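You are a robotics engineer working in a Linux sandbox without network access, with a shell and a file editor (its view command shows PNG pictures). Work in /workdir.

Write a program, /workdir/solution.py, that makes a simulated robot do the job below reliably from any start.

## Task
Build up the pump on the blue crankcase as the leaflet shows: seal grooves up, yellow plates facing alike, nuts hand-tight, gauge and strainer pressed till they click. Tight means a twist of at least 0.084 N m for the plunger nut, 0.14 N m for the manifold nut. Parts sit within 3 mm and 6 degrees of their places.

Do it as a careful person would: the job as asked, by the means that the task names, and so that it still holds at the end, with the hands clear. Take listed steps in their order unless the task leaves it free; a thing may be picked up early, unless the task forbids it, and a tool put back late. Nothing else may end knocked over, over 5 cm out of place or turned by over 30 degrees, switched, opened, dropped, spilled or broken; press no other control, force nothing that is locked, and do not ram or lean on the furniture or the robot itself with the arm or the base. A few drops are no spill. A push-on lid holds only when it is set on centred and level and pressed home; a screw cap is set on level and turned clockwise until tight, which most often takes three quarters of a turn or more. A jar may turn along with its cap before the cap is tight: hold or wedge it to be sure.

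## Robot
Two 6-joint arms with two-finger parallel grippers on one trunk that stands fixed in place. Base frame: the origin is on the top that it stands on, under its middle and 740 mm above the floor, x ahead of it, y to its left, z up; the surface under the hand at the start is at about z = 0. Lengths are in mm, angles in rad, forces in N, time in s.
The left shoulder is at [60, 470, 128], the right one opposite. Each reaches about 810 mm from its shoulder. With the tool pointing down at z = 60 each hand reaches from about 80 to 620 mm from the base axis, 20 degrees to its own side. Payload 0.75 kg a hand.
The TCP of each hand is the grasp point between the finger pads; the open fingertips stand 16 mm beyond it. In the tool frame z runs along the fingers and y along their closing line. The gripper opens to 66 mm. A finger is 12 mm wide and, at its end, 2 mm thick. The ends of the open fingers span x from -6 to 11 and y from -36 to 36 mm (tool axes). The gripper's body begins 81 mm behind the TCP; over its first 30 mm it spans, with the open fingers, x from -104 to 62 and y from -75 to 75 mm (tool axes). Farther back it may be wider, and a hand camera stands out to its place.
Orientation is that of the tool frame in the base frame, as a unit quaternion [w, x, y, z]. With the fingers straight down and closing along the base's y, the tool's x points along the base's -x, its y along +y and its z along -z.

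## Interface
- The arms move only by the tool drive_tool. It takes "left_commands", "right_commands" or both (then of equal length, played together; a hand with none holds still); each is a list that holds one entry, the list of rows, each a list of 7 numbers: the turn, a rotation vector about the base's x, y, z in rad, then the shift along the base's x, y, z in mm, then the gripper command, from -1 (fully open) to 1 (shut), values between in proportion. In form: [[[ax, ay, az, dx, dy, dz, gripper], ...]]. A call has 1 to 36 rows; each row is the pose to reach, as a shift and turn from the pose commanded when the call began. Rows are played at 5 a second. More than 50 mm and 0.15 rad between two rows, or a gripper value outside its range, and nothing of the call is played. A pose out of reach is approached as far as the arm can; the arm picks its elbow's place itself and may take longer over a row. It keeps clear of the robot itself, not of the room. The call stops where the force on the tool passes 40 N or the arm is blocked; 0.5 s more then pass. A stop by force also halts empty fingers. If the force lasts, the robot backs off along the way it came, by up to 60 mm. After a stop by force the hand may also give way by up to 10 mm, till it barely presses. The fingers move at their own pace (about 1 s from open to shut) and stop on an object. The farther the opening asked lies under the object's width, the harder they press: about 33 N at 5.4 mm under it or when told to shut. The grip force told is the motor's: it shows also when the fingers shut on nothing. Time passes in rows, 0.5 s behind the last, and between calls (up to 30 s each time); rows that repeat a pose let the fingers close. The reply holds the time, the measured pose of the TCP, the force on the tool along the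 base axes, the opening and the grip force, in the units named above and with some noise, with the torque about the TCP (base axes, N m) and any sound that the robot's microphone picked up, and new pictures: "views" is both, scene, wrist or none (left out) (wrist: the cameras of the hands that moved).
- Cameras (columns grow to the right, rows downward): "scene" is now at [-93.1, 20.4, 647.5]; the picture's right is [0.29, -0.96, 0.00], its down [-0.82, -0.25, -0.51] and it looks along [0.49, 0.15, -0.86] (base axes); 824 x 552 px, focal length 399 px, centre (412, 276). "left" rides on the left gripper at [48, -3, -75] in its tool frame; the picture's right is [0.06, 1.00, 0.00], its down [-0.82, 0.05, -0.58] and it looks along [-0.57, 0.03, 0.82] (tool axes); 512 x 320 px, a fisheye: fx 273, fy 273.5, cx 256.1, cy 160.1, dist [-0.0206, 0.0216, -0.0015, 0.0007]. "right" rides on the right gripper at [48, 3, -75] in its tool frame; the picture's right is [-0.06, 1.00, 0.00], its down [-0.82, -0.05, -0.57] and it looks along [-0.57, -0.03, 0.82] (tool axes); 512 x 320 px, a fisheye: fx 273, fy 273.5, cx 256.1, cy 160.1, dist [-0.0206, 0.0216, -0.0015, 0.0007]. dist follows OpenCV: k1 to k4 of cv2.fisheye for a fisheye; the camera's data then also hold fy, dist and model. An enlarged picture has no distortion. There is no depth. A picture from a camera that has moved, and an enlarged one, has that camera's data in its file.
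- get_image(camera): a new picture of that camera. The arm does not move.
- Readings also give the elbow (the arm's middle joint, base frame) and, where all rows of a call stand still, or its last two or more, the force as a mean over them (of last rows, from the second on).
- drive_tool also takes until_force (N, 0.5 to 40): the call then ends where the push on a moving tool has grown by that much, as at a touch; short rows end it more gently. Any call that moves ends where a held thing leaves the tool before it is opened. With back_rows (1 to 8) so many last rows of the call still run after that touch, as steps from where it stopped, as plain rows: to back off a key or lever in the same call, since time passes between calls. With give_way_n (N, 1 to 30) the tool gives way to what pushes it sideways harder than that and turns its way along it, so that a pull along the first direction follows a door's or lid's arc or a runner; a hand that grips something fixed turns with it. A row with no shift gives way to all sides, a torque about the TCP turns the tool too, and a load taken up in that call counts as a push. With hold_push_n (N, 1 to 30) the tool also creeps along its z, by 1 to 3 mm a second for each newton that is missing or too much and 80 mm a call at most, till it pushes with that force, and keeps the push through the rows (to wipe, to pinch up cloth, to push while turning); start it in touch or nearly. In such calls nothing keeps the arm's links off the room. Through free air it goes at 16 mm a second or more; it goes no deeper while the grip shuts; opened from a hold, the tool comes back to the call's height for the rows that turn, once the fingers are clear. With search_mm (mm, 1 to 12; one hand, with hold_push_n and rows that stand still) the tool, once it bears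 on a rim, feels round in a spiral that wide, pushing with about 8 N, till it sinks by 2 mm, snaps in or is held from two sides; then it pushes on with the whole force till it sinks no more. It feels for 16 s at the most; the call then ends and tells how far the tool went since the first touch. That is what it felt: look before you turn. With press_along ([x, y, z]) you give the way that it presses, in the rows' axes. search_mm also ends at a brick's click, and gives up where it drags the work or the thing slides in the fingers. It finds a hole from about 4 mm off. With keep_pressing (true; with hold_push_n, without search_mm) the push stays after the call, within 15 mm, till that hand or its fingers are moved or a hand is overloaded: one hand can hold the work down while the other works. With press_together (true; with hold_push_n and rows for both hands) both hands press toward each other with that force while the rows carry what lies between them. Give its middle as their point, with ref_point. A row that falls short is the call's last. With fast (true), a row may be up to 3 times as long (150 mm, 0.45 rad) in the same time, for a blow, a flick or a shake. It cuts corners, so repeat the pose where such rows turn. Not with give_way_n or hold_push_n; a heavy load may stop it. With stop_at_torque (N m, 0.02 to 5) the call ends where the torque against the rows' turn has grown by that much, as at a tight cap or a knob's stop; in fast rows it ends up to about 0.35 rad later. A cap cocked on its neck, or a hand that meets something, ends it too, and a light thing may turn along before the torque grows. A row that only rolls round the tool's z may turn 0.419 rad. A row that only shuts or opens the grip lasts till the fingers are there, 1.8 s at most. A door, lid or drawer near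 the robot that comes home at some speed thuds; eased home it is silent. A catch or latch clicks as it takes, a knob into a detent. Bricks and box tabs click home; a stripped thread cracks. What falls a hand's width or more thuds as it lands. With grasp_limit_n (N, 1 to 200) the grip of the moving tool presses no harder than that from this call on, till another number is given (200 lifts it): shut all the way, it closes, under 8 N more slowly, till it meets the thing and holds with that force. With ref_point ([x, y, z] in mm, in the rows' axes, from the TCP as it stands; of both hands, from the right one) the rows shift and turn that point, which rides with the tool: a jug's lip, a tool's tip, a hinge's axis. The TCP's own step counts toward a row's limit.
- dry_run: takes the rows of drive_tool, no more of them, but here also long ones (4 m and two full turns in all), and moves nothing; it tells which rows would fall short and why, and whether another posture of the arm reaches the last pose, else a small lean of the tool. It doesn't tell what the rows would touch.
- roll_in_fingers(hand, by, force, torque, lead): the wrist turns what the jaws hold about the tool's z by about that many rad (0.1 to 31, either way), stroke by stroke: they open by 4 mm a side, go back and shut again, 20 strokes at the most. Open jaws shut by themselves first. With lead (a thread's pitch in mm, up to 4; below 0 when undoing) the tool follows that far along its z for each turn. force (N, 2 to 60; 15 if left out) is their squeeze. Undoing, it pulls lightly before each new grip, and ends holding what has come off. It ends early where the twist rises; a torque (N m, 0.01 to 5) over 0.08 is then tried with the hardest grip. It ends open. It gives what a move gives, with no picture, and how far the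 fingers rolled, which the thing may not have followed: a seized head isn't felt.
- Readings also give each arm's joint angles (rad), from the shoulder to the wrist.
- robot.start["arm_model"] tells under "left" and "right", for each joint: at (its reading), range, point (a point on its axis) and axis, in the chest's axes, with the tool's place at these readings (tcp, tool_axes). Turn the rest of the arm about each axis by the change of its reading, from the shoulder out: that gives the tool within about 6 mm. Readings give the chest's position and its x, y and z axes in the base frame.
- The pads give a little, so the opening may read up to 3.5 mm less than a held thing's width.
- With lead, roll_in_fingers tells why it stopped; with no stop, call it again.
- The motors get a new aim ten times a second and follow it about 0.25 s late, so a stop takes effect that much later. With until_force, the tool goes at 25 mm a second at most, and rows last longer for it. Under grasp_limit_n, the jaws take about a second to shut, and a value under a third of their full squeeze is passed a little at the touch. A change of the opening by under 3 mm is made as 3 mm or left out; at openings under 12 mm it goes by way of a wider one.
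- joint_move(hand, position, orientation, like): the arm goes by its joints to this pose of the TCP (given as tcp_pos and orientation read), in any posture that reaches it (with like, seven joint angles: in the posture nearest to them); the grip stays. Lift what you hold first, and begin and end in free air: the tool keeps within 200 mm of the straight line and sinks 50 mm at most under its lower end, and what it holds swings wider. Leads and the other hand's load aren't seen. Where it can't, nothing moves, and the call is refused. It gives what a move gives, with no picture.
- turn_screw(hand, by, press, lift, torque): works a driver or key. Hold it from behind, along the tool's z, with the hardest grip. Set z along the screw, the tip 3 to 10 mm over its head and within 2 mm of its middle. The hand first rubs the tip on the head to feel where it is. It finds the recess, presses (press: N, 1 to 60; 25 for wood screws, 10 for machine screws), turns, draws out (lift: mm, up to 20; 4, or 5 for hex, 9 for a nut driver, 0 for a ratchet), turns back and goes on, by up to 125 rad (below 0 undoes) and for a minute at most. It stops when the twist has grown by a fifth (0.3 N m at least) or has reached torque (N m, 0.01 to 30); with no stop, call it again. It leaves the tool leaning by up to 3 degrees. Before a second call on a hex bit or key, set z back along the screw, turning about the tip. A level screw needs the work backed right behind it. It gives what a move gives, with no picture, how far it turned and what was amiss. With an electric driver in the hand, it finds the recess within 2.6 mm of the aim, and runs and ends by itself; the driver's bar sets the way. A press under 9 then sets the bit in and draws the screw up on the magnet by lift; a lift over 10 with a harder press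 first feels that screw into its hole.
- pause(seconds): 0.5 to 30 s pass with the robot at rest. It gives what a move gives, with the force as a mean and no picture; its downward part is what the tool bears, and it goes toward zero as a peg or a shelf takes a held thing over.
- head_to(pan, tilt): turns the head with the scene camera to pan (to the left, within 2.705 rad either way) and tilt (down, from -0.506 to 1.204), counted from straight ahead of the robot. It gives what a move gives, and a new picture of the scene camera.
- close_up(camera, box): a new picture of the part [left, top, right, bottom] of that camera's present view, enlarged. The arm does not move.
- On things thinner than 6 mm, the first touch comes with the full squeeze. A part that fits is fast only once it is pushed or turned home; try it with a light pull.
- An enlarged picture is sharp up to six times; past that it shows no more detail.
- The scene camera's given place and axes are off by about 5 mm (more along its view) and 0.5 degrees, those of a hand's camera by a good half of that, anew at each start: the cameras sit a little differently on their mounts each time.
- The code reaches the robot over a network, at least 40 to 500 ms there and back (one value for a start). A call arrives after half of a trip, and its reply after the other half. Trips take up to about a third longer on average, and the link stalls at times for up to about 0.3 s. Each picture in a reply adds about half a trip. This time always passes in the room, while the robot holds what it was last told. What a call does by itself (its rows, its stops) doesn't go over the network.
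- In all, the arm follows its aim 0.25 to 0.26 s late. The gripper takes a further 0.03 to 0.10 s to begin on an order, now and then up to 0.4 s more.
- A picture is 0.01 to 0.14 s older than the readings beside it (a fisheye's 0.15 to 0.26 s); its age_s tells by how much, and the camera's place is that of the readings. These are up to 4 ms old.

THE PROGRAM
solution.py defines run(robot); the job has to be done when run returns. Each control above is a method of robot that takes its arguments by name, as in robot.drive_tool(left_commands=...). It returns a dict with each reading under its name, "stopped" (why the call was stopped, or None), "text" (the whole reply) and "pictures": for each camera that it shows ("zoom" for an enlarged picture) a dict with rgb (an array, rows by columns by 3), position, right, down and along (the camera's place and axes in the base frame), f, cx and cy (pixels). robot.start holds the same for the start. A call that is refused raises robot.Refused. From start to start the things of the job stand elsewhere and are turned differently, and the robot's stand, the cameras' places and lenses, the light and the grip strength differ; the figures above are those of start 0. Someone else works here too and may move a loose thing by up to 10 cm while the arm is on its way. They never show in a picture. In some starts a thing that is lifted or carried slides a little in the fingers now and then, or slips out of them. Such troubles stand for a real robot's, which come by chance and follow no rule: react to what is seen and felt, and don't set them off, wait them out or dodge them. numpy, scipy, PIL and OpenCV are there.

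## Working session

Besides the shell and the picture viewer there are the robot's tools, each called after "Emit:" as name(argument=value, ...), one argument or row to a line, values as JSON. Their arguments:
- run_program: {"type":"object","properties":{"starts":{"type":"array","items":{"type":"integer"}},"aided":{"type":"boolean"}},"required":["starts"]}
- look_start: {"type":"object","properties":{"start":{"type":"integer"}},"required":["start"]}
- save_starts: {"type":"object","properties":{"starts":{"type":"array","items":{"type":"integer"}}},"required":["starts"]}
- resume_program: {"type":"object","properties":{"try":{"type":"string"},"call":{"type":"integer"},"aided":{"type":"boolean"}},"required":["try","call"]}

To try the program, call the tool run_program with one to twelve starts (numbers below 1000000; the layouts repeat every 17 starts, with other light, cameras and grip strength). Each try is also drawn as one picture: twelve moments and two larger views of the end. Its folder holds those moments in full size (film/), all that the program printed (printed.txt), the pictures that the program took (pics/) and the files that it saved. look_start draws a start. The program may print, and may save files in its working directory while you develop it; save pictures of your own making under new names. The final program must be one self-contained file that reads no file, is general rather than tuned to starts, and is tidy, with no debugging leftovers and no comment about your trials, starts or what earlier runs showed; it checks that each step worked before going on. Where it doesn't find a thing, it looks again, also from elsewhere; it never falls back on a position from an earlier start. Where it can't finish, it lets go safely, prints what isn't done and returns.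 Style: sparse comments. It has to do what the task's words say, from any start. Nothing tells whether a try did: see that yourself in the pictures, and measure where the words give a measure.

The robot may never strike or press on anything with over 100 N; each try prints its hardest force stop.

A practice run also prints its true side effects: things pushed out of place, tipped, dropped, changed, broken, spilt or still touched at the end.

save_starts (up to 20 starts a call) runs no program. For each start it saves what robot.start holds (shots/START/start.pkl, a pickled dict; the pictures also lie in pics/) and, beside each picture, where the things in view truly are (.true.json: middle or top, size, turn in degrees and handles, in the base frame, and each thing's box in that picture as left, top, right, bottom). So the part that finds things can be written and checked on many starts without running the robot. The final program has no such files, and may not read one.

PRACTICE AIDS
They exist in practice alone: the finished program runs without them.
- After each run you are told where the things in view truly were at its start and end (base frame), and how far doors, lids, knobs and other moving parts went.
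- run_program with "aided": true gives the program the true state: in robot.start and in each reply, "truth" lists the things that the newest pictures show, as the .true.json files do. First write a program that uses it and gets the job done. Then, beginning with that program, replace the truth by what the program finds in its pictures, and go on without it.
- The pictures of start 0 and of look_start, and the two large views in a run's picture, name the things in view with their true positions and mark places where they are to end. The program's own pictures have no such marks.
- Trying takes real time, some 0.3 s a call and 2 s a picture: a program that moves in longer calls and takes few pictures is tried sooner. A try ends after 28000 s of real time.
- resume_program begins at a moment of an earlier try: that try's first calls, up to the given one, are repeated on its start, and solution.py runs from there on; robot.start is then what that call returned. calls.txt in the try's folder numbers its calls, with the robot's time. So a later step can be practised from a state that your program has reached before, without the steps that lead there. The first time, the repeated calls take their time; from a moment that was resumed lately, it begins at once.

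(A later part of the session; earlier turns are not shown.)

```bash
cd /workdir && cat dev/p7_run.py; cat dev/dbg.py
```

```text
# ---------------------------------------------------------------- fitting

PECKS = [(0, 0, 0)] * 2 + [(r * np.cos(a), r * np.sin(a), 0) for r in (1.0, 1.9) for a in r + np.arange(5) * 2.513]
PITCH, FACET = 1.25, np.pi / 3
TIGHT = {PLUNGER_NUT: 0.084, CAP_NUT: 0.14}   # N m
TWIST_DOUBT = 0.11
NUT_GRIP = frame(3 * UP, facing(0)) @ frame(-vec(PAD_MIDDLE, 0, TIP))


class Fitter(Handler):
    """Fits a held part to the pump."""

    def take_aim(self, plan):
        """Brings the part over its seat, and sets its target by the pump as this hand's camera sees it."""
        arm, kind, over = plan.arm, plan.kind, (plan.seat.way + 10) * UP
        aside, relief = 0 * UP, self.relief()
        if kind is MANIFOLD:
            aside = max((self.bench.pump[:3, 0] * x for x in (-80, 80, -50, 50)), key=lambda by: norm(by) / 20
                        + self.rate(arm, shifted(plan.goal, over + by), relief, kind.width, 0))
        self.bring(plan, over + aside)
        view = arm.look(carry(arm.tool(), (15, 0, 60)) - 0.8 * aside, 120)
        for corners in solids(kind.shape, view.tool @ plan.held):
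            view.cover(corners)
        pump = self.sight_pump(arm, view, learn=kind is not MANIFOLD)
        if pump is not None:
            plan.target = pump @ inv(self.bench.pump) @ plan.target
        if kind is MANIFOLD:
            arm.move(shifted(plan.goal, over), pace=12, rest=1)

    def place(self, plan):
        """Puts the held part on its rod or into its hole, as far as it goes with ease, and opens the fingers."""
        arm, kind, seat = plan.arm, plan.kind, plan.seat
        if kind.flats == 6:
            lowest, highest = self.roll_range(arm, plan.target, kind)
            first_turn = min(highest - lowest, np.pi)
            plan.target = plan.target @ frame(R=rot_z((lowest + highest + first_turn) / 2))
        self.take_aim(plan)
        leeway = vec(0.7, 1.5, 0.01, 0.007) if kind is MANIFOLD else EXACT
        for peck in PECKS:
            goal, foot = shifted(plan.goal, peck), plan.held[:3, 3]
            arm.settle(shifted(goal, (seat.way + 2) * UP), foot, leeway)
            left = arm.lower(shifted(goal, (seat.way - seat.bite) * UP), foot, leeway)
            say("  peck", peck, left, arm.width, self.link.reply["time"])  #DBG
            self.check_grip(plan)
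            if left < 1.5 and (self.start_thread(plan, first_turn) if kind.flats == 6 else self.slide_home(plan, goal)):
                break
            arm.move(shifted(goal, (seat.way + 4) * UP), pace=4, rest=1, free=False)
            self.in_hand(plan)
        else:
            raise Trouble(f"the {kind.name} does not go on")
        self.release(plan)

    def slide_home(self, plan, goal):
        """Takes the part on down; presses plugs and the manifold. Returns False if a plug sticks in the mouth of its port."""
        arm, kind, foot, clicks = plan.arm, plan.kind, plan.held[:3, 3], self.link.clicks
        plan.rest = arm.tool() @ plan.held
        if plan.high > 10 and kind not in PLUGS:
            arm.move(shifted(goal, 5 * UP), pace=4, free=False)
        arm.lower(shifted(goal, -2 * UP), foot, ROUGH)
        say("  home", -arm.miss(goal, foot)[2], arm.width, self.link.reply["time"])  #DBG
        for force in (14, 19) if kind in PLUGS else (10,) * (kind is MANIFOLD):
            if self.link.clicks == clicks and self.holds(plan):
                arm.press(force, foot)
                say("  pressed", -arm.miss(goal, foot)[2], arm.width)  #DBG
        plan.clicked, plan.rest = self.link.clicks > clicks, arm.tool() @ plan.held
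        if kind in PLUGS and not plan.clicked and plan.high > 4:
            plan.rest = None
        return plan.rest is not None

    def inspect(self, plan, most=8.0):
        """Whether the hand's camera finds the part on its rod or in its hole, up to most above its seat."""
        arm, kind, seat = plan.arm, plan.kind, plan.seat
        pose, shape = frame(plan.target[:3, 3], self.bench.pump[:3, :3]), kind.shape
        if not kind.flats:
            shape = Shape().join(shape).join(self.pump_shape(), (0, -seat.y, -seat.z), edges=False)
        view = arm.look(carry(pose, UP * (kind.height + most) / 2), 12 + 0.6 * kind.size + most / 2)
        arm.mask_fingers(view)
        starts = [T for high in np.arange(0, most, 2.5) for T in spun(shifted(pose, high * UP), SPINS[:4 if kind.flats == 6 else 1])]
        fit = view.best_fit(shape, starts, (0.4, 0.4, 3, 0.01, 0.01, 0.3 if kind.flats == 6 else 0.01))
        keep("seated", view, fit=fit.pose, share=fit.share, kind=kind.name, arm=arm.name, width=arm.width, seat=SEATS.index(seat), at=pose, filled=[SEATS.index(s) for s in self.filled])  #DBG
        say("  seated", carry(inv(pose), fit.pose[:3, 3]), fit.share, fit.count)  #DBG
        if fit.share > 0.5:
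            plan.rest = fit.pose
        return fit.share > 0.5

    def tamp(self, plan, force):
        """Presses the part down with the fingertips, and feels how high it then sits."""
        arm, seat = plan.arm, plan.seat
        top = carry(plan.target, UP * plan.kind.height)
        tip, R = vec(PAD_MIDDLE, 0, TIP), arm.tool()[:3, :3]
        goal = frame(top, turn_onto(R[:, 2], -UP) @ R) @ frame(-tip)
        if self.rate(arm, goal, self.relief(), seat.span, 20, top[2]) == -np.inf:
            goal = frame(top, R) @ frame(-tip)
            goal = shifted(goal, UP * (top[2] - lowest_tip(goal, seat.span)))
        hover = shifted(goal, (max(0, plan.high) + 5) * UP)
        arm.move(hover, pace=5, rest=1, free=False)
        arm.settle(hover, tip, vec(1.2, 2, 0.02, 0.05))
        arm.jaws(seat.span, 2, grasp_limit_n=30)
        arm.lower(shifted(goal, -3 * UP), tip, NEAT * (1, 2, 0.7, 1))
        say("  before tamp", -arm.miss(goal, tip)[2], arm.width)  #DBG
        arm.press(force, tip)
        plan.rest = shifted(plan.target, -arm.miss(goal, tip)[2] * UP)
        say("  after tamp", plan.high, arm.width)  #DBG

    def withdraw(self, plan):
        self.release(plan)
        self.rise(plan.arm, max(plan.seat.entry, top_of(plan.kind, plan.rest)) + 8)

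    def look_over(self, plan):
        """Takes the fingers off the part and looks for it, at its seat and then all along its way."""
        self.withdraw(plan)
        return self.inspect(plan) or self.inspect(plan, plan.seat.way + 6)

    def press_home(self, plan):
        """Presses seals home, plugs till they click, and other parts if they are not seen to be down."""
        kind, felt = plan.kind, np.inf
        for force in (0, 10, 16, 21):
            if force:
                clicks = self.link.clicks
                self.tamp(plan, force + 4 * (kind in PLUGS and force < 20))
                felt, plan.clicked = plan.high, plan.clicked or self.link.clicks > clicks
            seen = self.look_over(plan)
            down = seen and plan.high < (4 if kind is MANIFOLD else 2.2) or abs(felt) < 1.8 and not (seen and plan.high > 4)
            if kind in PLUGS and plan.clicked or kind not in PLUGS and down and (force or kind not in GROOVES):
                return
            if not seen and felt < -3:
                plan.rest = None
                raise Trouble(f"the {kind.name} is not at its seat")
            if force and felt > 8:
                break
            if not seen and not force:
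                plan.rest = shifted(plan.target, (max(0, plan.high) + 6) * UP)
        if kind not in PLUGS or not (seen and down):
            self.take_off(plan)
            raise Trouble(f"the {kind.name} does not go home")

    def take_off(self, plan):
        """Grips a part that is stuck on its way, so that it can be put back on the table."""
        arm, kind = plan.arm, plan.kind
        pose = shifted(plan.target, max(0, plan.high) * UP)
        goal, pad = pose @ plan.grip, carry(inv(plan.grip), UP * kind.hold)
        arm.move(shifted(goal, UP * max(3, -arm.miss(goal, pad)[2])), pace=8, rest=1, free=False)
        arm.lower(goal, pad, NEAT)
        arm.jaws(0, 3, grasp_limit_n=max(6, kind.squeeze))
        plan.held, plan.rest = inv(arm.tool()) @ pose, None

    # Nuts.

    def roll_range(self, arm, nut, kind):
        """The widest range of angles through which the open hand can roll round a nut."""
        relief, posts, fingers = self.relief(), self.pump_shape(), finger_points(kind.width + 9, 1.5)
        angles = arm.sign * arm.joints(nut @ NUT_GRIP)[5] + np.arange(-2.7, 2.71, 0.06)
        rooms = []
        for T in (pose @ NUT_GRIP for pose in spun(nut, angles)):
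            clear = arm.reaches(T) and relief.room(arm, T, kind.width + 9, floor=STUD_TOP + 4) > 3
            rooms.append(posts.clearance(carry(inv(self.bench.pump) @ shifted(T, -2.5 * UP), fingers)) if clear else -1)
        for least in (2.5, 1.5, 0):
            runs = [list(run) for free, run in itertools.groupby(range(len(angles)), lambda k: rooms[k] > least) if free]
            widest = max(runs, key=lambda run: len(run) - 0.05 * abs(np.mean(run) - len(angles) / 2), default=[])
            if len(widest) > 23:
                return angles[widest[0]], angles[widest[-1]]
        raise Trouble(f"there is no room to turn the {kind.name}")

    def roll_path(self, arm, nut, grip, first, last, step):
        angles = np.linspace(first, last, int(abs(last - first) / step) + 2)[1:]
        return [arm.joints(pose @ grip) for pose in spun(nut, angles)]

    def start_thread(self, plan, angle):
        """Gives the nut its first turn, and tries with a light pull whether the thread has taken."""
        arm, foot = plan.arm, plan.held[:3, 3]
        nut, lead = shifted(plan.target, (plan.seat.way - plan.seat.bite - 0.5) * UP), arm.strain(3, foot)
        arm.play(arm.spaced([q + lead for q in self.roll_path(arm, nut, inv(plan.held), 0, -angle, 0.12)]))
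        self.check_grip(plan)
        low, slack = arm.tool(), arm.q.copy()
        arm.play(arm.spaced([slack] + [slack + arm.strain(-force, foot) for force in (1, 2, 3, 4, 4)]))
        risen = arm.tool()[2, 3] - low[2, 3]
        say("  first turn", angle, "at", (low @ plan.held)[2, 3] - nut[2, 3], "pull", risen, arm.width, arm.reading("wrist_force"))  #DBG
        if risen > 4 or carry(low, foot)[2] < nut[2, 3] - 5:
            return False
        plan.rest = frame(carry(low, foot), rot_z(yaw_of(low @ plan.held)))
        return True

    def turn_nut(self, plan, nut, first, last, feel):
        """Grips the nut and turns it. With feel, it ends where the twist has grown or the nut forces the fingers apart.

        Returns the angle reached and why it ended early."""
        arm = plan.arm
        if not feel:
            aims = [arm.aim] + arm.spaced(self.roll_path(arm, nut, NUT_GRIP, first, last, 0.12))
            stopped = arm.play(aims, [1.0] * len(aims))
            plan.twists.append(arm.reading("wrist_torque")[2])
            return last, stopped
        arm.jaws(0)
        narrowest, angle = arm.width, first
        for ahead in np.linspace(first, last, int((first - last) / 0.3) + 2)[1:]:
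            stopped, angle = arm.play(arm.spaced(self.roll_path(arm, nut, NUT_GRIP, angle, ahead, 0.1))), ahead
            plan.twists.append(arm.reading("wrist_torque")[2])
            say("      feel", round(angle, 2), plan.twists[-1], arm.width, arm.reading("gripper_force"), stopped and stopped[-50:-37], np.median(plan.twists))  #DBG
            if plan.twists[-1] - np.median(plan.twists) > TIGHT[plan.kind] + TWIST_DOUBT:
                return angle, FIRM
            if stopped or arm.width > narrowest + 0.5:
                return angle, stopped or SLIPPED
            narrowest = min(narrowest, arm.width)
        return angle, None

    def screw_down(self, plan):
        """Turns the nut till the twist is well over what is asked, or till it forces the fingers apart thrice running."""
        arm, kind, home = plan.arm, plan.kind, plan.target
        lowest, highest = self.roll_range(arm, home, kind)
        span = FACET * np.clip((highest - lowest) // FACET, 1, 3)
        end = max(lowest, (lowest + highest - span) / 2)
        left, flats, foot = plan.high, yaw_of(inv(home) @ plan.rest), inv(NUT_GRIP)[:3, 3]
        slips, since = 0, np.inf
        say("  range", lowest, highest, "left", left)  #DBG
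        for stroke in range(70):
            first = flats + FACET * np.floor((min(highest, end + span + FACET / 2) + 1e-6 - flats) / FACET)
            nut, now = shifted(home, max(0, left) * UP), arm.sign * (arm.joints(home @ NUT_GRIP)[5] - arm.q[5])
            above = shifted(nut, UP * max(0, -arm.miss(nut @ NUT_GRIP, foot)[2] - 2))
            arm.follow(self.roll_path(arm, above, NUT_GRIP, now, first, 0.125), 1, True, kind.width + 9.5)
            arm.settle(nut @ frame(R=rot_z(first)) @ NUT_GRIP, foot, vec(1.6, 1.4, 0.03, 0.08))
            if stroke % 4 == 1 and left > 1 and self.inspect(plan, plan.seat.way):
                left = plan.high - 1
            feel = slips or left < 0.4 + PITCH * (first - end) / (2 * np.pi)
            last, stopped = self.turn_nut(plan, nut, first, max(lowest, min(end, first - 1.2)) if feel else end, feel)
            left, since = left - PITCH * (first - last) / (2 * np.pi), since + first - last
            say("  stroke", stroke, round(first, 2), round(last, 2), "left", round(left, 2), stopped and stopped[-13:], arm.width, arm.miss(nut @ frame(R=rot_z(last)) @ NUT_GRIP, foot)[:3], self.link.reply["time"])  #DBG
            flats = last + (0.25 if stopped else FACET / 2 * (arm.width > 0.945 * kind.width + 0.9))
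            if stopped == FIRM:
                return
            if stopped and SLIPPED not in stopped or arm.width < 0.75 * kind.width and not stopped:
                raise Trouble(f"the {kind.name} could not be turned")
            if stopped:
                slips, since = slips * (since < 1.8) + 1, 0
            slips *= since < 1.8
            if slips == 3:
                return
        raise Trouble(f"the {kind.name} does not come tight")

    def tighten(self, plan):
        for _ in range(3):
            self.screw_down(plan)
            self.withdraw(plan)
            if not self.inspect(plan, plan.seat.way):
                raise Trouble(f"the {plan.kind.name} is not on its thread")
            if plan.high < 1.8:
                return
        if plan.high > 3:
            raise Trouble(f"the {plan.kind.name} does not go home")


import pickle, time, os, re, traceback
np.set_printoptions(precision=2, suppress=True, linewidth=200)
T0=time.time(); LIMIT=float(@LIMIT@)
MODES=@MODES@
def clock(): return '[wall %d cpu %d]'%(time.time()-T0,time.process_time())
def say(*a):
    with open('say.txt','a') as f: print(*[round(float(x),3) if isinstance(x,(float,np.floating)) else x for x in a],file=f)
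NKEPT=[0]
def keep(tag,view,**kw):
    with open('log.pkl','ab') as f: pickle.dump(dict(tag=tag,jpg=cv2.imencode('.jpg',view.rgb,[1,95])[1],f=view.f,centre=view.centre,pose=view.pose,q=getattr(view,'q',None),tool=getattr(view,'tool',None),**kw),f)
    if tag not in('note',): say('      #%d %s'%(NKEPT[0],tag))
    NKEPT[0]+=1
def probe_nut(job,plan,left):
    if not PROBE[0]: return
    rest=plan.rest
    ok=job.inspect(plan,plan.seat.way); say('  PROBE left',left,'seen',plan.high if ok else None); plan.rest=rest
PROBE=[False]
class Counting:
    def __init__(s,robot): s._r=robot; s.start=robot.start; s.n=0
    def __getattr__(s,k):
        if k.startswith('__'): raise AttributeError(k)
        f=getattr(s._r,k)
        if k=='Refused': return f
        def g(**kw):
            if time.time()-T0>LIMIT: say('WALL CLOCK GUARD'); raise SystemExit('wall clock guard')
            s.n+=1; r=f(**kw)
            if r.get('stopped'): say('  STOPPED',s.n,k,r['stopped'])
            odd=[l for l in r.get('text','').split('\n') if l.strip() and not l.startswith(('time','left_','right_','chest','head','left joints','right joints','stopped','stops so far'))]
            if odd and k not in('close_up','get_image','head_to'): say('  TEXT',s.n,k,odd)
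            return r
        return g
_survey=Assembly.survey
def survey(self):
    _survey(self)
    m=re.search(r'start(\d+)',os.getcwd()); mode=MODES.get(int(m.group(1))) if m else None
    say('cwd',os.getcwd(),'mode',mode)
    if mode and "drops" not in globals(): self.empty=[SEATS[k] for k in mode]; PROBE[0]=True
Assembly.survey=survey
_note=Assembly.note
def note(self,view,kinds,tumbled):
    others=[p for p in self.parts if not any(s.kind is p.kind.sort for s in self.empty)]
    _note(self,view,kinds,tumbled); self.parts+=[p for p in others if p not in self.parts]
if MODES: Assembly.note=note
_run=run
def run(robot):
    r=Counting(robot)
    try: _run(r)
    except SystemExit: pass
    except Exception: say(traceback.format_exc()); print(traceback.format_exc()[-1500:])
    import resource; say('END calls',r.n,clock(),'MB',resource.getrusage(0).ru_maxrss//1024)
    print(''.join(l for l in open('say.txt') if l.startswith(('TROUBLE','END','WALL')))[-900:])
```

```bash
cd /workdir && cat dev/p5_job.py dev/p4b_spot.py
```

```text
# ---------------------------------------------------------------- getting about

# Tool yaw from the arm's bearing, pitch and roll of the views that calibrate an arm.
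CALIBRATION_VIEWS = ((0, 0.1, 0), (1.5, 0, 0), (2.6, -0.2, 0), (0.7, 0.3, 0.3), (-0.7, 0.3, -0.3), (-1.5, 0, 0),
                     (0, -0.25, 0), (0, 0.5, 0))
FREE_SIGHT = unit(vec(-0.25, 0, 1))   # in the tool's axes, the middle of what the fingers leave of the picture


def ways_across(start, goal):
    """Lists of poses from above the start to above the goal: level ways from low to high, then detours at random."""
    def at(T, height):
        return shifted(T, (height - T[2, 3]) * UP)

    for height in np.r_[np.arange(max(start[2, 3], goal[2, 3]), 320, 20), 320]:
        yield [at(start, height), at(goal, height)]
    random = np.random.default_rng(0)
    for _ in range(250):
        ends = [at(T, random.uniform(T[2, 3], max(T[2, 3], 280))) for T in (start, goal)]
        yield [ends[0], *(shifted(T, random.normal(0, 80, 3) * (1, 1, 0)) for T in ends if random.random() < 0.7), ends[1]]


class Workshop:
    """Moves the arms about the bench, clear of what stands on it."""

    def __init__(self, robot):
        self.link = Link(robot)
        self.arms = self.link.arms
        self.bench = Bench(self.link)
        self.strangers = self.fixtures = None   # what is no part of the job: as last seen, and as at first
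        self.parts, self.filled, self.empty = [], [], list(SEATS)
        self.missed = []       # parts that a close look did not bear out
        self.dropped = set()   # kinds of which one has left the hand
        self.lost_near = None
        self.calibrated, self.parked = set(), set()

    def pump_shape(self):
        shape = crankcase_shape()
        for seat in self.filled:
            shape.join(seat.kind.shape, (0, seat.y, seat.z), edges=seat.kind is MANIFOLD)
        return shape

    def things(self, without=None):
        origin = np.mean([arm.errors[16:] * (1, 1, 0) for arm in self.arms], axis=0)
        without = without and (without.instead or without)
        loose = [(part.kind.shape, part.pose) for part in self.parts if part is not without]
        return [(robot_shape(), frame(origin)), (self.pump_shape(), self.bench.pump)] + loose

    def relief(self, without=None):
        return self.strangers.plus(self.things(without))

    def remap(self):
        for arm in self.arms:
            self.park(arm)
        self.strangers = self.bench.map_strangers(self.things())
        keep("wide", self.bench.wide, pump=self.bench.pump, heights=np.uint8(self.strangers.heights)[::1], parts=[(p.kind.name, p.pose, p.merit) for p in self.parts], errors=[a.errors for a in self.arms], filled=[SEATS.index(s) for s in self.filled])  #DBG

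    def spare(self, arm, relief, poses, width, load, least):
        """The clearance to spare on the way through these poses, or any value under least. Its ends need less."""
        spare = np.inf
        for q in [arm.joints(poses[0])] + [q for leg in zip(poses, poses[1:]) for q in arm.path(*leg, 20)]:
            T = arm.tool(q)
            from_end = min(norm(T[:2, 3] - end[:2, 3]) for end in (poses[0], poses[-1]))
            reachable = np.all(q > JOINT_LOW - 0.02) and np.all(q < JOINT_HIGH + 0.02)
            room = relief.room(arm, T, width, min(14, 3 + from_end / 2), load) if reachable else -100
            spare = min(spare, room - min(15, 2 + from_end / 4))
            if spare < least:
                break
        return spare

    def route(self, arm, goal, width, load):
        """Up, across and down, by the first way that clears everything, or else by the best one."""
        relief, start = self.relief(), arm.tool()
        best, most = None, -10
        n = 0  #DBG
        for poses in ways_across(start, goal):
            n += 1  #DBG
            poses = [arm.leant(T, 0.0) for T in poses]
            spare = -np.inf if any(T is None for T in poses) else self.spare(arm, relief, poses, width, load, most)
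            if spare > most:
                best, most = poses, spare
            if spare >= 0:
                break
        if most < 0 or len(poses) > 2: say("  tight route", most, n)  #DBG
        if best is None:
            raise Trouble("there is no clear way for the arm")
        return [T for T in best if min(norm(T[:3, 3] - end[:3, 3]) for end in (start, goal)) > 1] + [goal]

    def travel(self, arm, goal, width=None, load=None):
        for other in self.arms:
            if other is not arm:
                self.park(other)
        self.parked.discard(arm)
        arm.move(*self.route(arm, goal, max(arm.width, width or 0), load), rest=2)
        if width is not None and abs(arm.width - width) > 2.5:
            arm.jaws(width)

    def park(self, arm):
        if arm not in self.parked:
            goal = frame(arm.shoulder + (200, 0, 172), facing(0))
            arm.move(*(self.route(arm, goal, arm.width, None) if self.strangers else [goal]))
            self.parked.add(arm)

    def calibrate(self, arm):
        middle = carry(self.bench.pump, (0, 0, DECK))
        way, good = arm.bearing(middle), 0
        for yaw, pitch, roll in CALIBRATION_VIEWS:
            for lean in np.arange(0, 1.2, 0.1):
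                R = turn(-lean * rot_z(way)[:, 1]) @ facing(way + yaw, pitch, roll)
                sight = R @ FREE_SIGHT
                T = frame(middle - 200 * sight - R @ arm.mount[:3, 3], R)
                T = shifted(T, -sight * max(0, (200 if good else 240) - T[2, 3]) / max(0.3, -sight[2]))
                if arm.reaches(T, 0.06):
                    self.travel(arm, T, WIDEST)
                    view = arm.look(middle, 125)
                    arm.learn_mount(view)
                    good += self.sight_pump(arm, view) is not None
                    break
        say("calibrated", arm.name, good, arm.errors[16:], self.link.reply["time"])  #DBG
        if good < 4:
            raise Trouble(f"the {arm.name} hand's camera did not find the crankcase")
        self.calibrated.add(arm)

    def sight_pump(self, arm, view, learn=True):
        """Finds the pump in a hand's picture, learns from it, and tells where it stands for that arm."""
        view.pose, view.tool = arm.camera(view.q), arm.tool(view.q)
        arm.mask_fingers(view)
        shape, known = self.pump_shape(), arm in self.calibrated
        fit = view.fit(shape, self.bench.pump, (2, 2, 2, 0.01, 0.01, 0.01), reaches=(10, 6, 4, 3, 2))
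        if fit.share < 0.75 or not known:
            turns = (0, 0.04, -0.04, 0.08, -0.08, 0.12, -0.12)
            fit = view.locate(shape, self.bench.pump, 8 if known else 50, (10, 10, 10, 0.1, 0.1, 0.1), turns, 0.8)
        keep("pump", view, fit=fit.pose, share=fit.share, arm=arm.name, width=arm.width, filled=[SEATS.index(s) for s in self.filled])  #DBG
        if known: say("  pump", nudge_of(inv(self.bench.pump) @ fit.pose) * (1, 1, 1, 57, 57, 57), fit.share, fit.count)  #DBG
        if fit.share < 0.7 or fit.count < 30:
            return None
        seen = inv(view.pose) @ fit.pose
        if learn:
            arm.learn(lambda errors: inv(arm.camera(view.q, errors)) @ self.bench.pump, seen, fit.information,
                      (0.3, 0.3, 0.3, 0.003, 0.003, 0.003))
        return arm.camera(view.q) @ seen


# ---------------------------------------------------------------- searching

LIKELY, SURE = 0.5, 0.62   # merits of a find


def crowds(part, other):
    x, y, _ = carry(inv(other.pose), part.middle)
    if other.kind.sort is MANIFOLD:
        return abs(x) < other.kind.width / 2 + 6 and abs(y) < 92
    return norm((part.middle - other.middle)[:2]) < 19


def ways_to_rest(kind):
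    """The kinds and postures as which a part may be found, the usual one first."""
    if kind is MANIFOLD:
        return [(MANIFOLD, 1), (ON_SIDE, 1), (UPSIDE_DOWN, 1)]
    return [(kind, posture) for posture in {STRAINER: (0, 1, -1), GAUGE: (1, 0, -1)}.get(kind, (1, 0))]


class Finder(Workshop):
    """Keeps the list of loose parts."""

    def known(self, kind):
        return [part for part in self.parts if part.kind.sort is kind]

    def lacking(self, kind, merit=SURE):
        return sum(seat.kind is kind for seat in self.empty) - sum(part.merit > merit for part in self.known(kind))

    def misses(self, part):
        return sum(other.kind is part.kind and crowds(part, other) for other in self.missed)

    def forget(self, parts):
        self.parts = [part for part in self.parts if part not in parts]
        self.missed += parts

    def in_area(self, point):
        return -60 < point[0] < 640 and abs(point[1] - self.bench.pump[1, 3]) < 500

    def note(self, view, kinds, tumbled):
        """Adds what the picture shows of these kinds, and keeps the likeliest parts."""
        for corners in solids(self.pump_shape(), self.bench.pump):
            view.cover(corners, 1)
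        tints, found = view.tints(), self.parts
        for kind in kinds:
            ways = ways_to_rest(kind)
            for form, posture in ways if tumbled else ways[:1]:
                for part in spot_parts(view, form, tints, posture, self.in_area):
                    fell = kind in self.dropped or form is not kind
                    on_fixture = fell and self.fixtures.clearance(part.middle[None] * (1, 1, 0) + 5 * UP) < 0
                    part.merit -= 0.08 * (posture != ways[0][1]) + 0.08 * self.misses(part) + 0.3 * on_fixture
                    found.append(part)
        self.parts = []
        for part in sorted(found, key=lambda part: (part.kind.sort is not MANIFOLD, -part.merit)):
            if part.merit > LIKELY and self.lacking(part.kind.sort, 0) > 0 and not any(crowds(part, other) for other in self.parts):
                self.parts.append(part)
        keep("note", view, parts=[(p.kind.name, p.pose, p.merit) for p in self.parts])  #DBG

    def scan(self, kinds, near, tumbled=False):
        """Looks the table over with the head's camera, till no part of these kinds lacks."""
        tiles = [vec(x, self.bench.pump[1, 3] + y, 0) for x in (90, 270, 480) for y in (-310, 0, 310)]
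        for tile in [near] * tumbled + sorted(tiles, key=lambda tile: norm(tile - near)):
            kinds = [kind for kind in kinds if self.lacking(kind) > 0]
            if kinds:
                self.note(self.bench.zoom(tile, 1.9), kinds, tumbled)

    def hiding_places(self):
        """Spots behind the tall things, as the head sees them."""
        tall = [part.middle for part in self.parts if part.kind.height > 40]
        places = [spot + 45 * unit((spot - self.bench.wide.eye) * (1, 1, 0)) for spot in tall]
        return [place * (1, 1, 0) for place in [self.bench.pump[:3, 3] + (95, y, 0) for y in (60, -60)] + places]

    def peek(self, places, kinds, tumbled=False):
        """Looks at these places from above with a hand's camera, till no part of these kinds lacks."""
        leans = sorted(itertools.product(np.arange(0, 0.9, 0.1), np.arange(-0.6, 0.7, 0.2)),
                       key=lambda lean: lean[0] + 2 * abs(lean[1]))
        for place in places:
            kinds = [kind for kind in kinds if self.lacking(kind) > 0]
            if not kinds:
                return
            arm, relief = min(self.arms, key=lambda arm: norm(arm.shoulder - place)), self.relief()
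            for (side, ahead), yaw in itertools.product(leans, (0, 1.5, -1.5)):
                sight = rot_x(side * arm.sign) @ rot_y(-ahead) @ -UP
                R = turn_onto(-UP, sight) @ facing(arm.bearing(place) + yaw, 0.25)
                T = frame(place - 290 * sight - R @ arm.mount[:3, 3], R)
                if arm.reaches(T, 0.05) and relief.room(arm, T, WIDEST, 15) > 12:
                    self.travel(arm, T, WIDEST)
                    view = arm.look(place, 115)
                    arm.mask_fingers(view)
                    self.note(view, kinds, tumbled)
                    break

    def survey(self):
        """Finds the crankcase, learns how the arms truly stand, and finds the parts."""
        if self.bench.pump is None:
            for arm in self.arms:
                self.park(arm)
            self.bench.find_crankcase()
        self.scan(KINDS, self.bench.pump[:3, 3])
        self.remap()
        for arm in self.arms:
            if arm not in self.calibrated:
                self.calibrate(arm)
        self.peek(self.hiding_places(), KINDS)
        self.remap()
        self.fixtures = self.strangers
        say("SURVEY", self.bench.pump[:3, 3], yaw_of(self.bench.pump), [(p.kind.name, *p.middle[:2].round().tolist(), round(p.merit, 2)) for p in self.parts], "lacking", [(k.name, self.lacking(k, 0)) for k in KINDS if self.lacking(k, 0)], self.link.reply["time"])  #DBG

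    def search(self, kind, near):
        """Looks everywhere for the parts of this kind that lack, however they lie."""
        for arm in self.arms:
            self.park(arm)
        self.scan([kind], near, True)
        places = sorted(self.hiding_places() + [near], key=lambda place: norm(place - near))
        self.peek(places, [kind], True)
        if self.lacking(kind, 0) > 0:
            grid = [vec(x, self.bench.pump[1, 3] + y, 0) for x in (110, 290, 470) for y in range(-360, 361, 180)]
            self.peek(sorted(grid, key=lambda place: norm(place - near)), [kind], True)
        self.remap()
        say("SEARCH", near, [(p.kind.name, *p.middle[:2].round().tolist(), p.posture, round(p.merit, 2)) for p in self.known(kind)], [p.kind.width for p in self.known(kind)], "lacking", self.lacking(kind, 0), self.link.reply["time"])  #DBG


# ---------------------------------------------------------------- finding parts

LEAST_TINGE = dict(black=0.25, white=0.2, brass=0.5, green=0.4, steel=0.33, blue=0.35, chrome=0.25)


def colour_mask(tints, colour):
    red, yellow, bright = np.moveaxis(tints, -1, 0)
    if colour == "green":
        return (red < -0.2) & (yellow > -0.33)
    if colour == "black":
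        return (bright < -0.36) & (red > -0.22) & (red < 0.03) & (yellow < 0) & (yellow > -0.4)
    if colour == "white":
        return (yellow < -0.075) & (yellow > -0.33) & (bright > -0.12)
    if colour == "steel":
        return (yellow < -0.06) & (yellow > -0.36) & (red > -0.2)
    if colour == "chrome":
        return ((yellow < -0.045) & (yellow > -0.36) & (red > -0.2)) | (np.abs(bright + 0.05) > 0.3)
    if colour == "brass":
        return ((yellow > 0.06) & (red < 0.12) & (red > -0.15)) | (bright > 0.2)
    if colour == "blue":
        return (yellow < -0.38) & (red < -0.14)
    return (red > 0.1) & (yellow < 0.06)


def spots(view, mask, z, radius, least):
    """The places at the height z where the mask fills a patch of this radius and leaves its surround free."""
    low, cell = vec(-120, -700), 2.0
    flat = view.from_above(mask * view.open, low, (420, 720), z, cell)
    sides = [2 * int(half / cell) + 1 for half in (0.88 * radius, radius + 3, radius + 9)]
    patch, inner, outer = (cv2.boxFilter(flat, -1, (side, side), normalize=False) for side in sides)
    merit = cv2.GaussianBlur(patch / sides[0] ** 2 - 1.5 * (outer - inner) / (sides[2] ** 2 - sides[1] ** 2), (0, 0), 1)
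    rows, columns = np.nonzero((merit > least) & (merit == cv2.dilate(merit, np.ones((11, 11)))))
    return [np.r_[low + cell * vec(columns[k], rows[k]), z] for k in np.argsort(-merit[rows, columns])]


def colour_match(view, mask, clutter, part, least):
    """0 where the part's outline is in view, has its colour and is ringed by bare wood; else less."""
    scale = view.f / norm(part.middle - view.eye)
    hulls = [cv2.convexHull(np.clip(view.project(corners), -2000, 3000).astype(np.int32))
             for corners in solids(part.kind.shape, part.pose)]
    low, high = np.vstack(hulls).min((0, 1)) - int(6 * scale), np.vstack(hulls).max((0, 1)) + int(6 * scale)
    outside = np.ones((high - low)[::-1], np.uint8)
    for hull in hulls:
        cv2.fillConvexPoly(outside, hull - low, 0)
    away = cv2.distanceTransform(outside, cv2.DIST_L2, 3) / scale
    seen, mask, clutter = (cv2.warpAffine(layer, np.c_[np.eye(2), -low], outside.shape[::-1]) > 0
                           for layer in (view.open, mask, clutter))
    body, band = (away == 0) & seen, (away > 2) & (away < 6) & seen
    if not body.any() or not band.any():
        return -1.0
    lack, unseen = least - mask[body].mean(), 0.9 - body.sum() / (away == 0).sum()
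    return -2 * max(0, lack) - 0.6 * max(0, unseen) - 0.5 * mask[band].mean() - 0.35 * clutter[band].mean()


def table_spread(pose, height=0.8):
    """The doubt about a part on the table, in its own axes."""
    up = np.abs(pose[2, :3])
    return np.r_[3 + (height - 3) * up, 0.003 + 0.2 * up]


def propped(view, kind, fit):
    """The fit, or a tilted one that matches clearly better: a manifold that fell may rest on something."""
    if kind.sort is not MANIFOLD or not 0.3 < fit.share < 0.8:
        return fit
    top, sight = frame(kind.height * UP), view.eye - fit.pose[:3, 3]
    poses = [fit.pose @ top @ frame(R=rot_y(roll)) @ inv(top) for roll in np.arange(-0.45, 0.5, 0.15)]
    poses = [view.search(kind.shape, shifted(T, -sight / sight[2] * carry(T, kind.hull)[:, 2].min()), 8, UP) for T in poses]
    tilted = view.best_fit(kind.shape, poses, (3, 3, 3, 0.04, 0.06, 0.05))
    return tilted if tilted.count > 1.2 * fit.count and tilted.share > 0.6 else fit


def manifold_guesses(view, tints):
    """For each red spot, the manifold's pose that lays its other port on the bluest place."""
    port, guesses = Shape().ring(9.5, MANIFOLD.height, (0, 21), 16).points, []
    for spot in spots(view, np.float32(colour_mask(tints, "red")), MANIFOLD.height, 12, 0.2):
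        poses = [pose @ frame((0, 21, 0)) for pose in spun(frame(spot * (1, 1, 0)), np.arange(0, 2 * np.pi, 0.04))]
        yellow = pick_up(tints, view.project([carry(pose, port) for pose in poses]))[..., 1].mean(1)
        if yellow.min() < -0.24:
            guesses.append([poses[yellow.argmin()]])
    return guesses


def fallen_guesses(view, mask, kind):
    """The poses, either way round, at which the mask best fills a bar of the manifold's size and leaves its surround free."""
    low, cell = vec(-120, -700), 4.0
    flat = view.from_above(mask * view.open, low, (210, 360), kind.height, cell)
    x, y = np.meshgrid(*[np.arange(-104, 105, cell)] * 2)
    bars = []
    for heading in SPINS[:12]:
        across, along = np.abs(x * np.cos(heading) + y * np.sin(heading)), np.abs(y * np.cos(heading) - x * np.sin(heading))
        inside = (across < kind.width / 2) & (along < 82)
        around = (across < kind.width / 2 + 25) & (along < 104) & ~inside
        merit = cv2.filter2D(flat, -1, inside / inside.sum() - around / around.sum())
        rows, columns = np.nonzero((merit > 0.25) & (merit == cv2.dilate(merit, np.ones((21, 21)))))
        bars += [(merit[row, column], frame((*low + cell * vec(column, row), 0), rot_z(heading))) for row, column in zip(rows, columns)]
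    return [spun(pose, (0, np.pi, 0.1, np.pi + 0.1, -0.1, np.pi - 0.1)) for _, pose in sorted(bars, key=lambda bar: -bar[0])]


def spot_parts(view, kind, tints, posture, wanted):
    """Parts of this kind that the picture may show at wanted places, each with its merit."""
    colour = "chrome" if kind is GAUGE and posture < 1 else kind.colour
    mask, clutter, found = np.float32(colour_mask(tints, colour)), np.float32(unlike_wood(tints)), []
    if kind is MANIFOLD:
        guesses = manifold_guesses(view, tints)
    elif kind.sort is MANIFOLD:
        guesses = fallen_guesses(view, mask, kind)
    elif posture:
        top = kind.height * (0.5 if posture < 0 else 0.7 if kind.flats else 0.95)
        least = 0.6 * LEAST_TINGE[colour] + 0.2 * (colour == "white")
        guesses = [kind.standing(spot, posture) for spot in spots(view, mask, top, kind.width / 2, least)]
    else:
        guesses = [kind.lying(spot, SPINS[::2]) for spot in spots(view, mask, 0.7 * kind.width, 0.45 * kind.size, 0.15)]

    def best(poses, radius):
        return max((view.fit(kind.shape, view.search(kind.shape, pose, radius, UP), table_spread(pose), reaches=(4, 3, 2))
                    for pose in poses), key=lambda fit: fit.count)

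    def match(pose):
        return colour_match(view, mask, clutter, Part(kind, pose), LEAST_TINGE[colour])

    for poses in [poses for poses in guesses if wanted(poses[0][:3, 3])][:12]:
        if max(match(pose) for pose in poses[:3]) > -0.75:
            fits = [propped(view, kind, best(poses, 18 if colour == "chrome" or kind.sort is not kind else 7))]
            if not posture:
                rough = Part(kind, fits[0].pose)
                fits = [best(kind.lying(rough.middle, rough.heading + flip + vec(-0.13, 0, 0.13)), 5) for flip in (0, np.pi)]
            for fit in fits:
                coarse = 0.5 * max(0, 1.2 - view.f / carry(inv(view.pose), fit.pose[:3, 3])[2])   # blurred edges match too easily
                found.append(Part(kind, fit.pose, fit.share + match(fit.pose) - coarse + 0.12 * (kind is GAUGE)))
    return found
```

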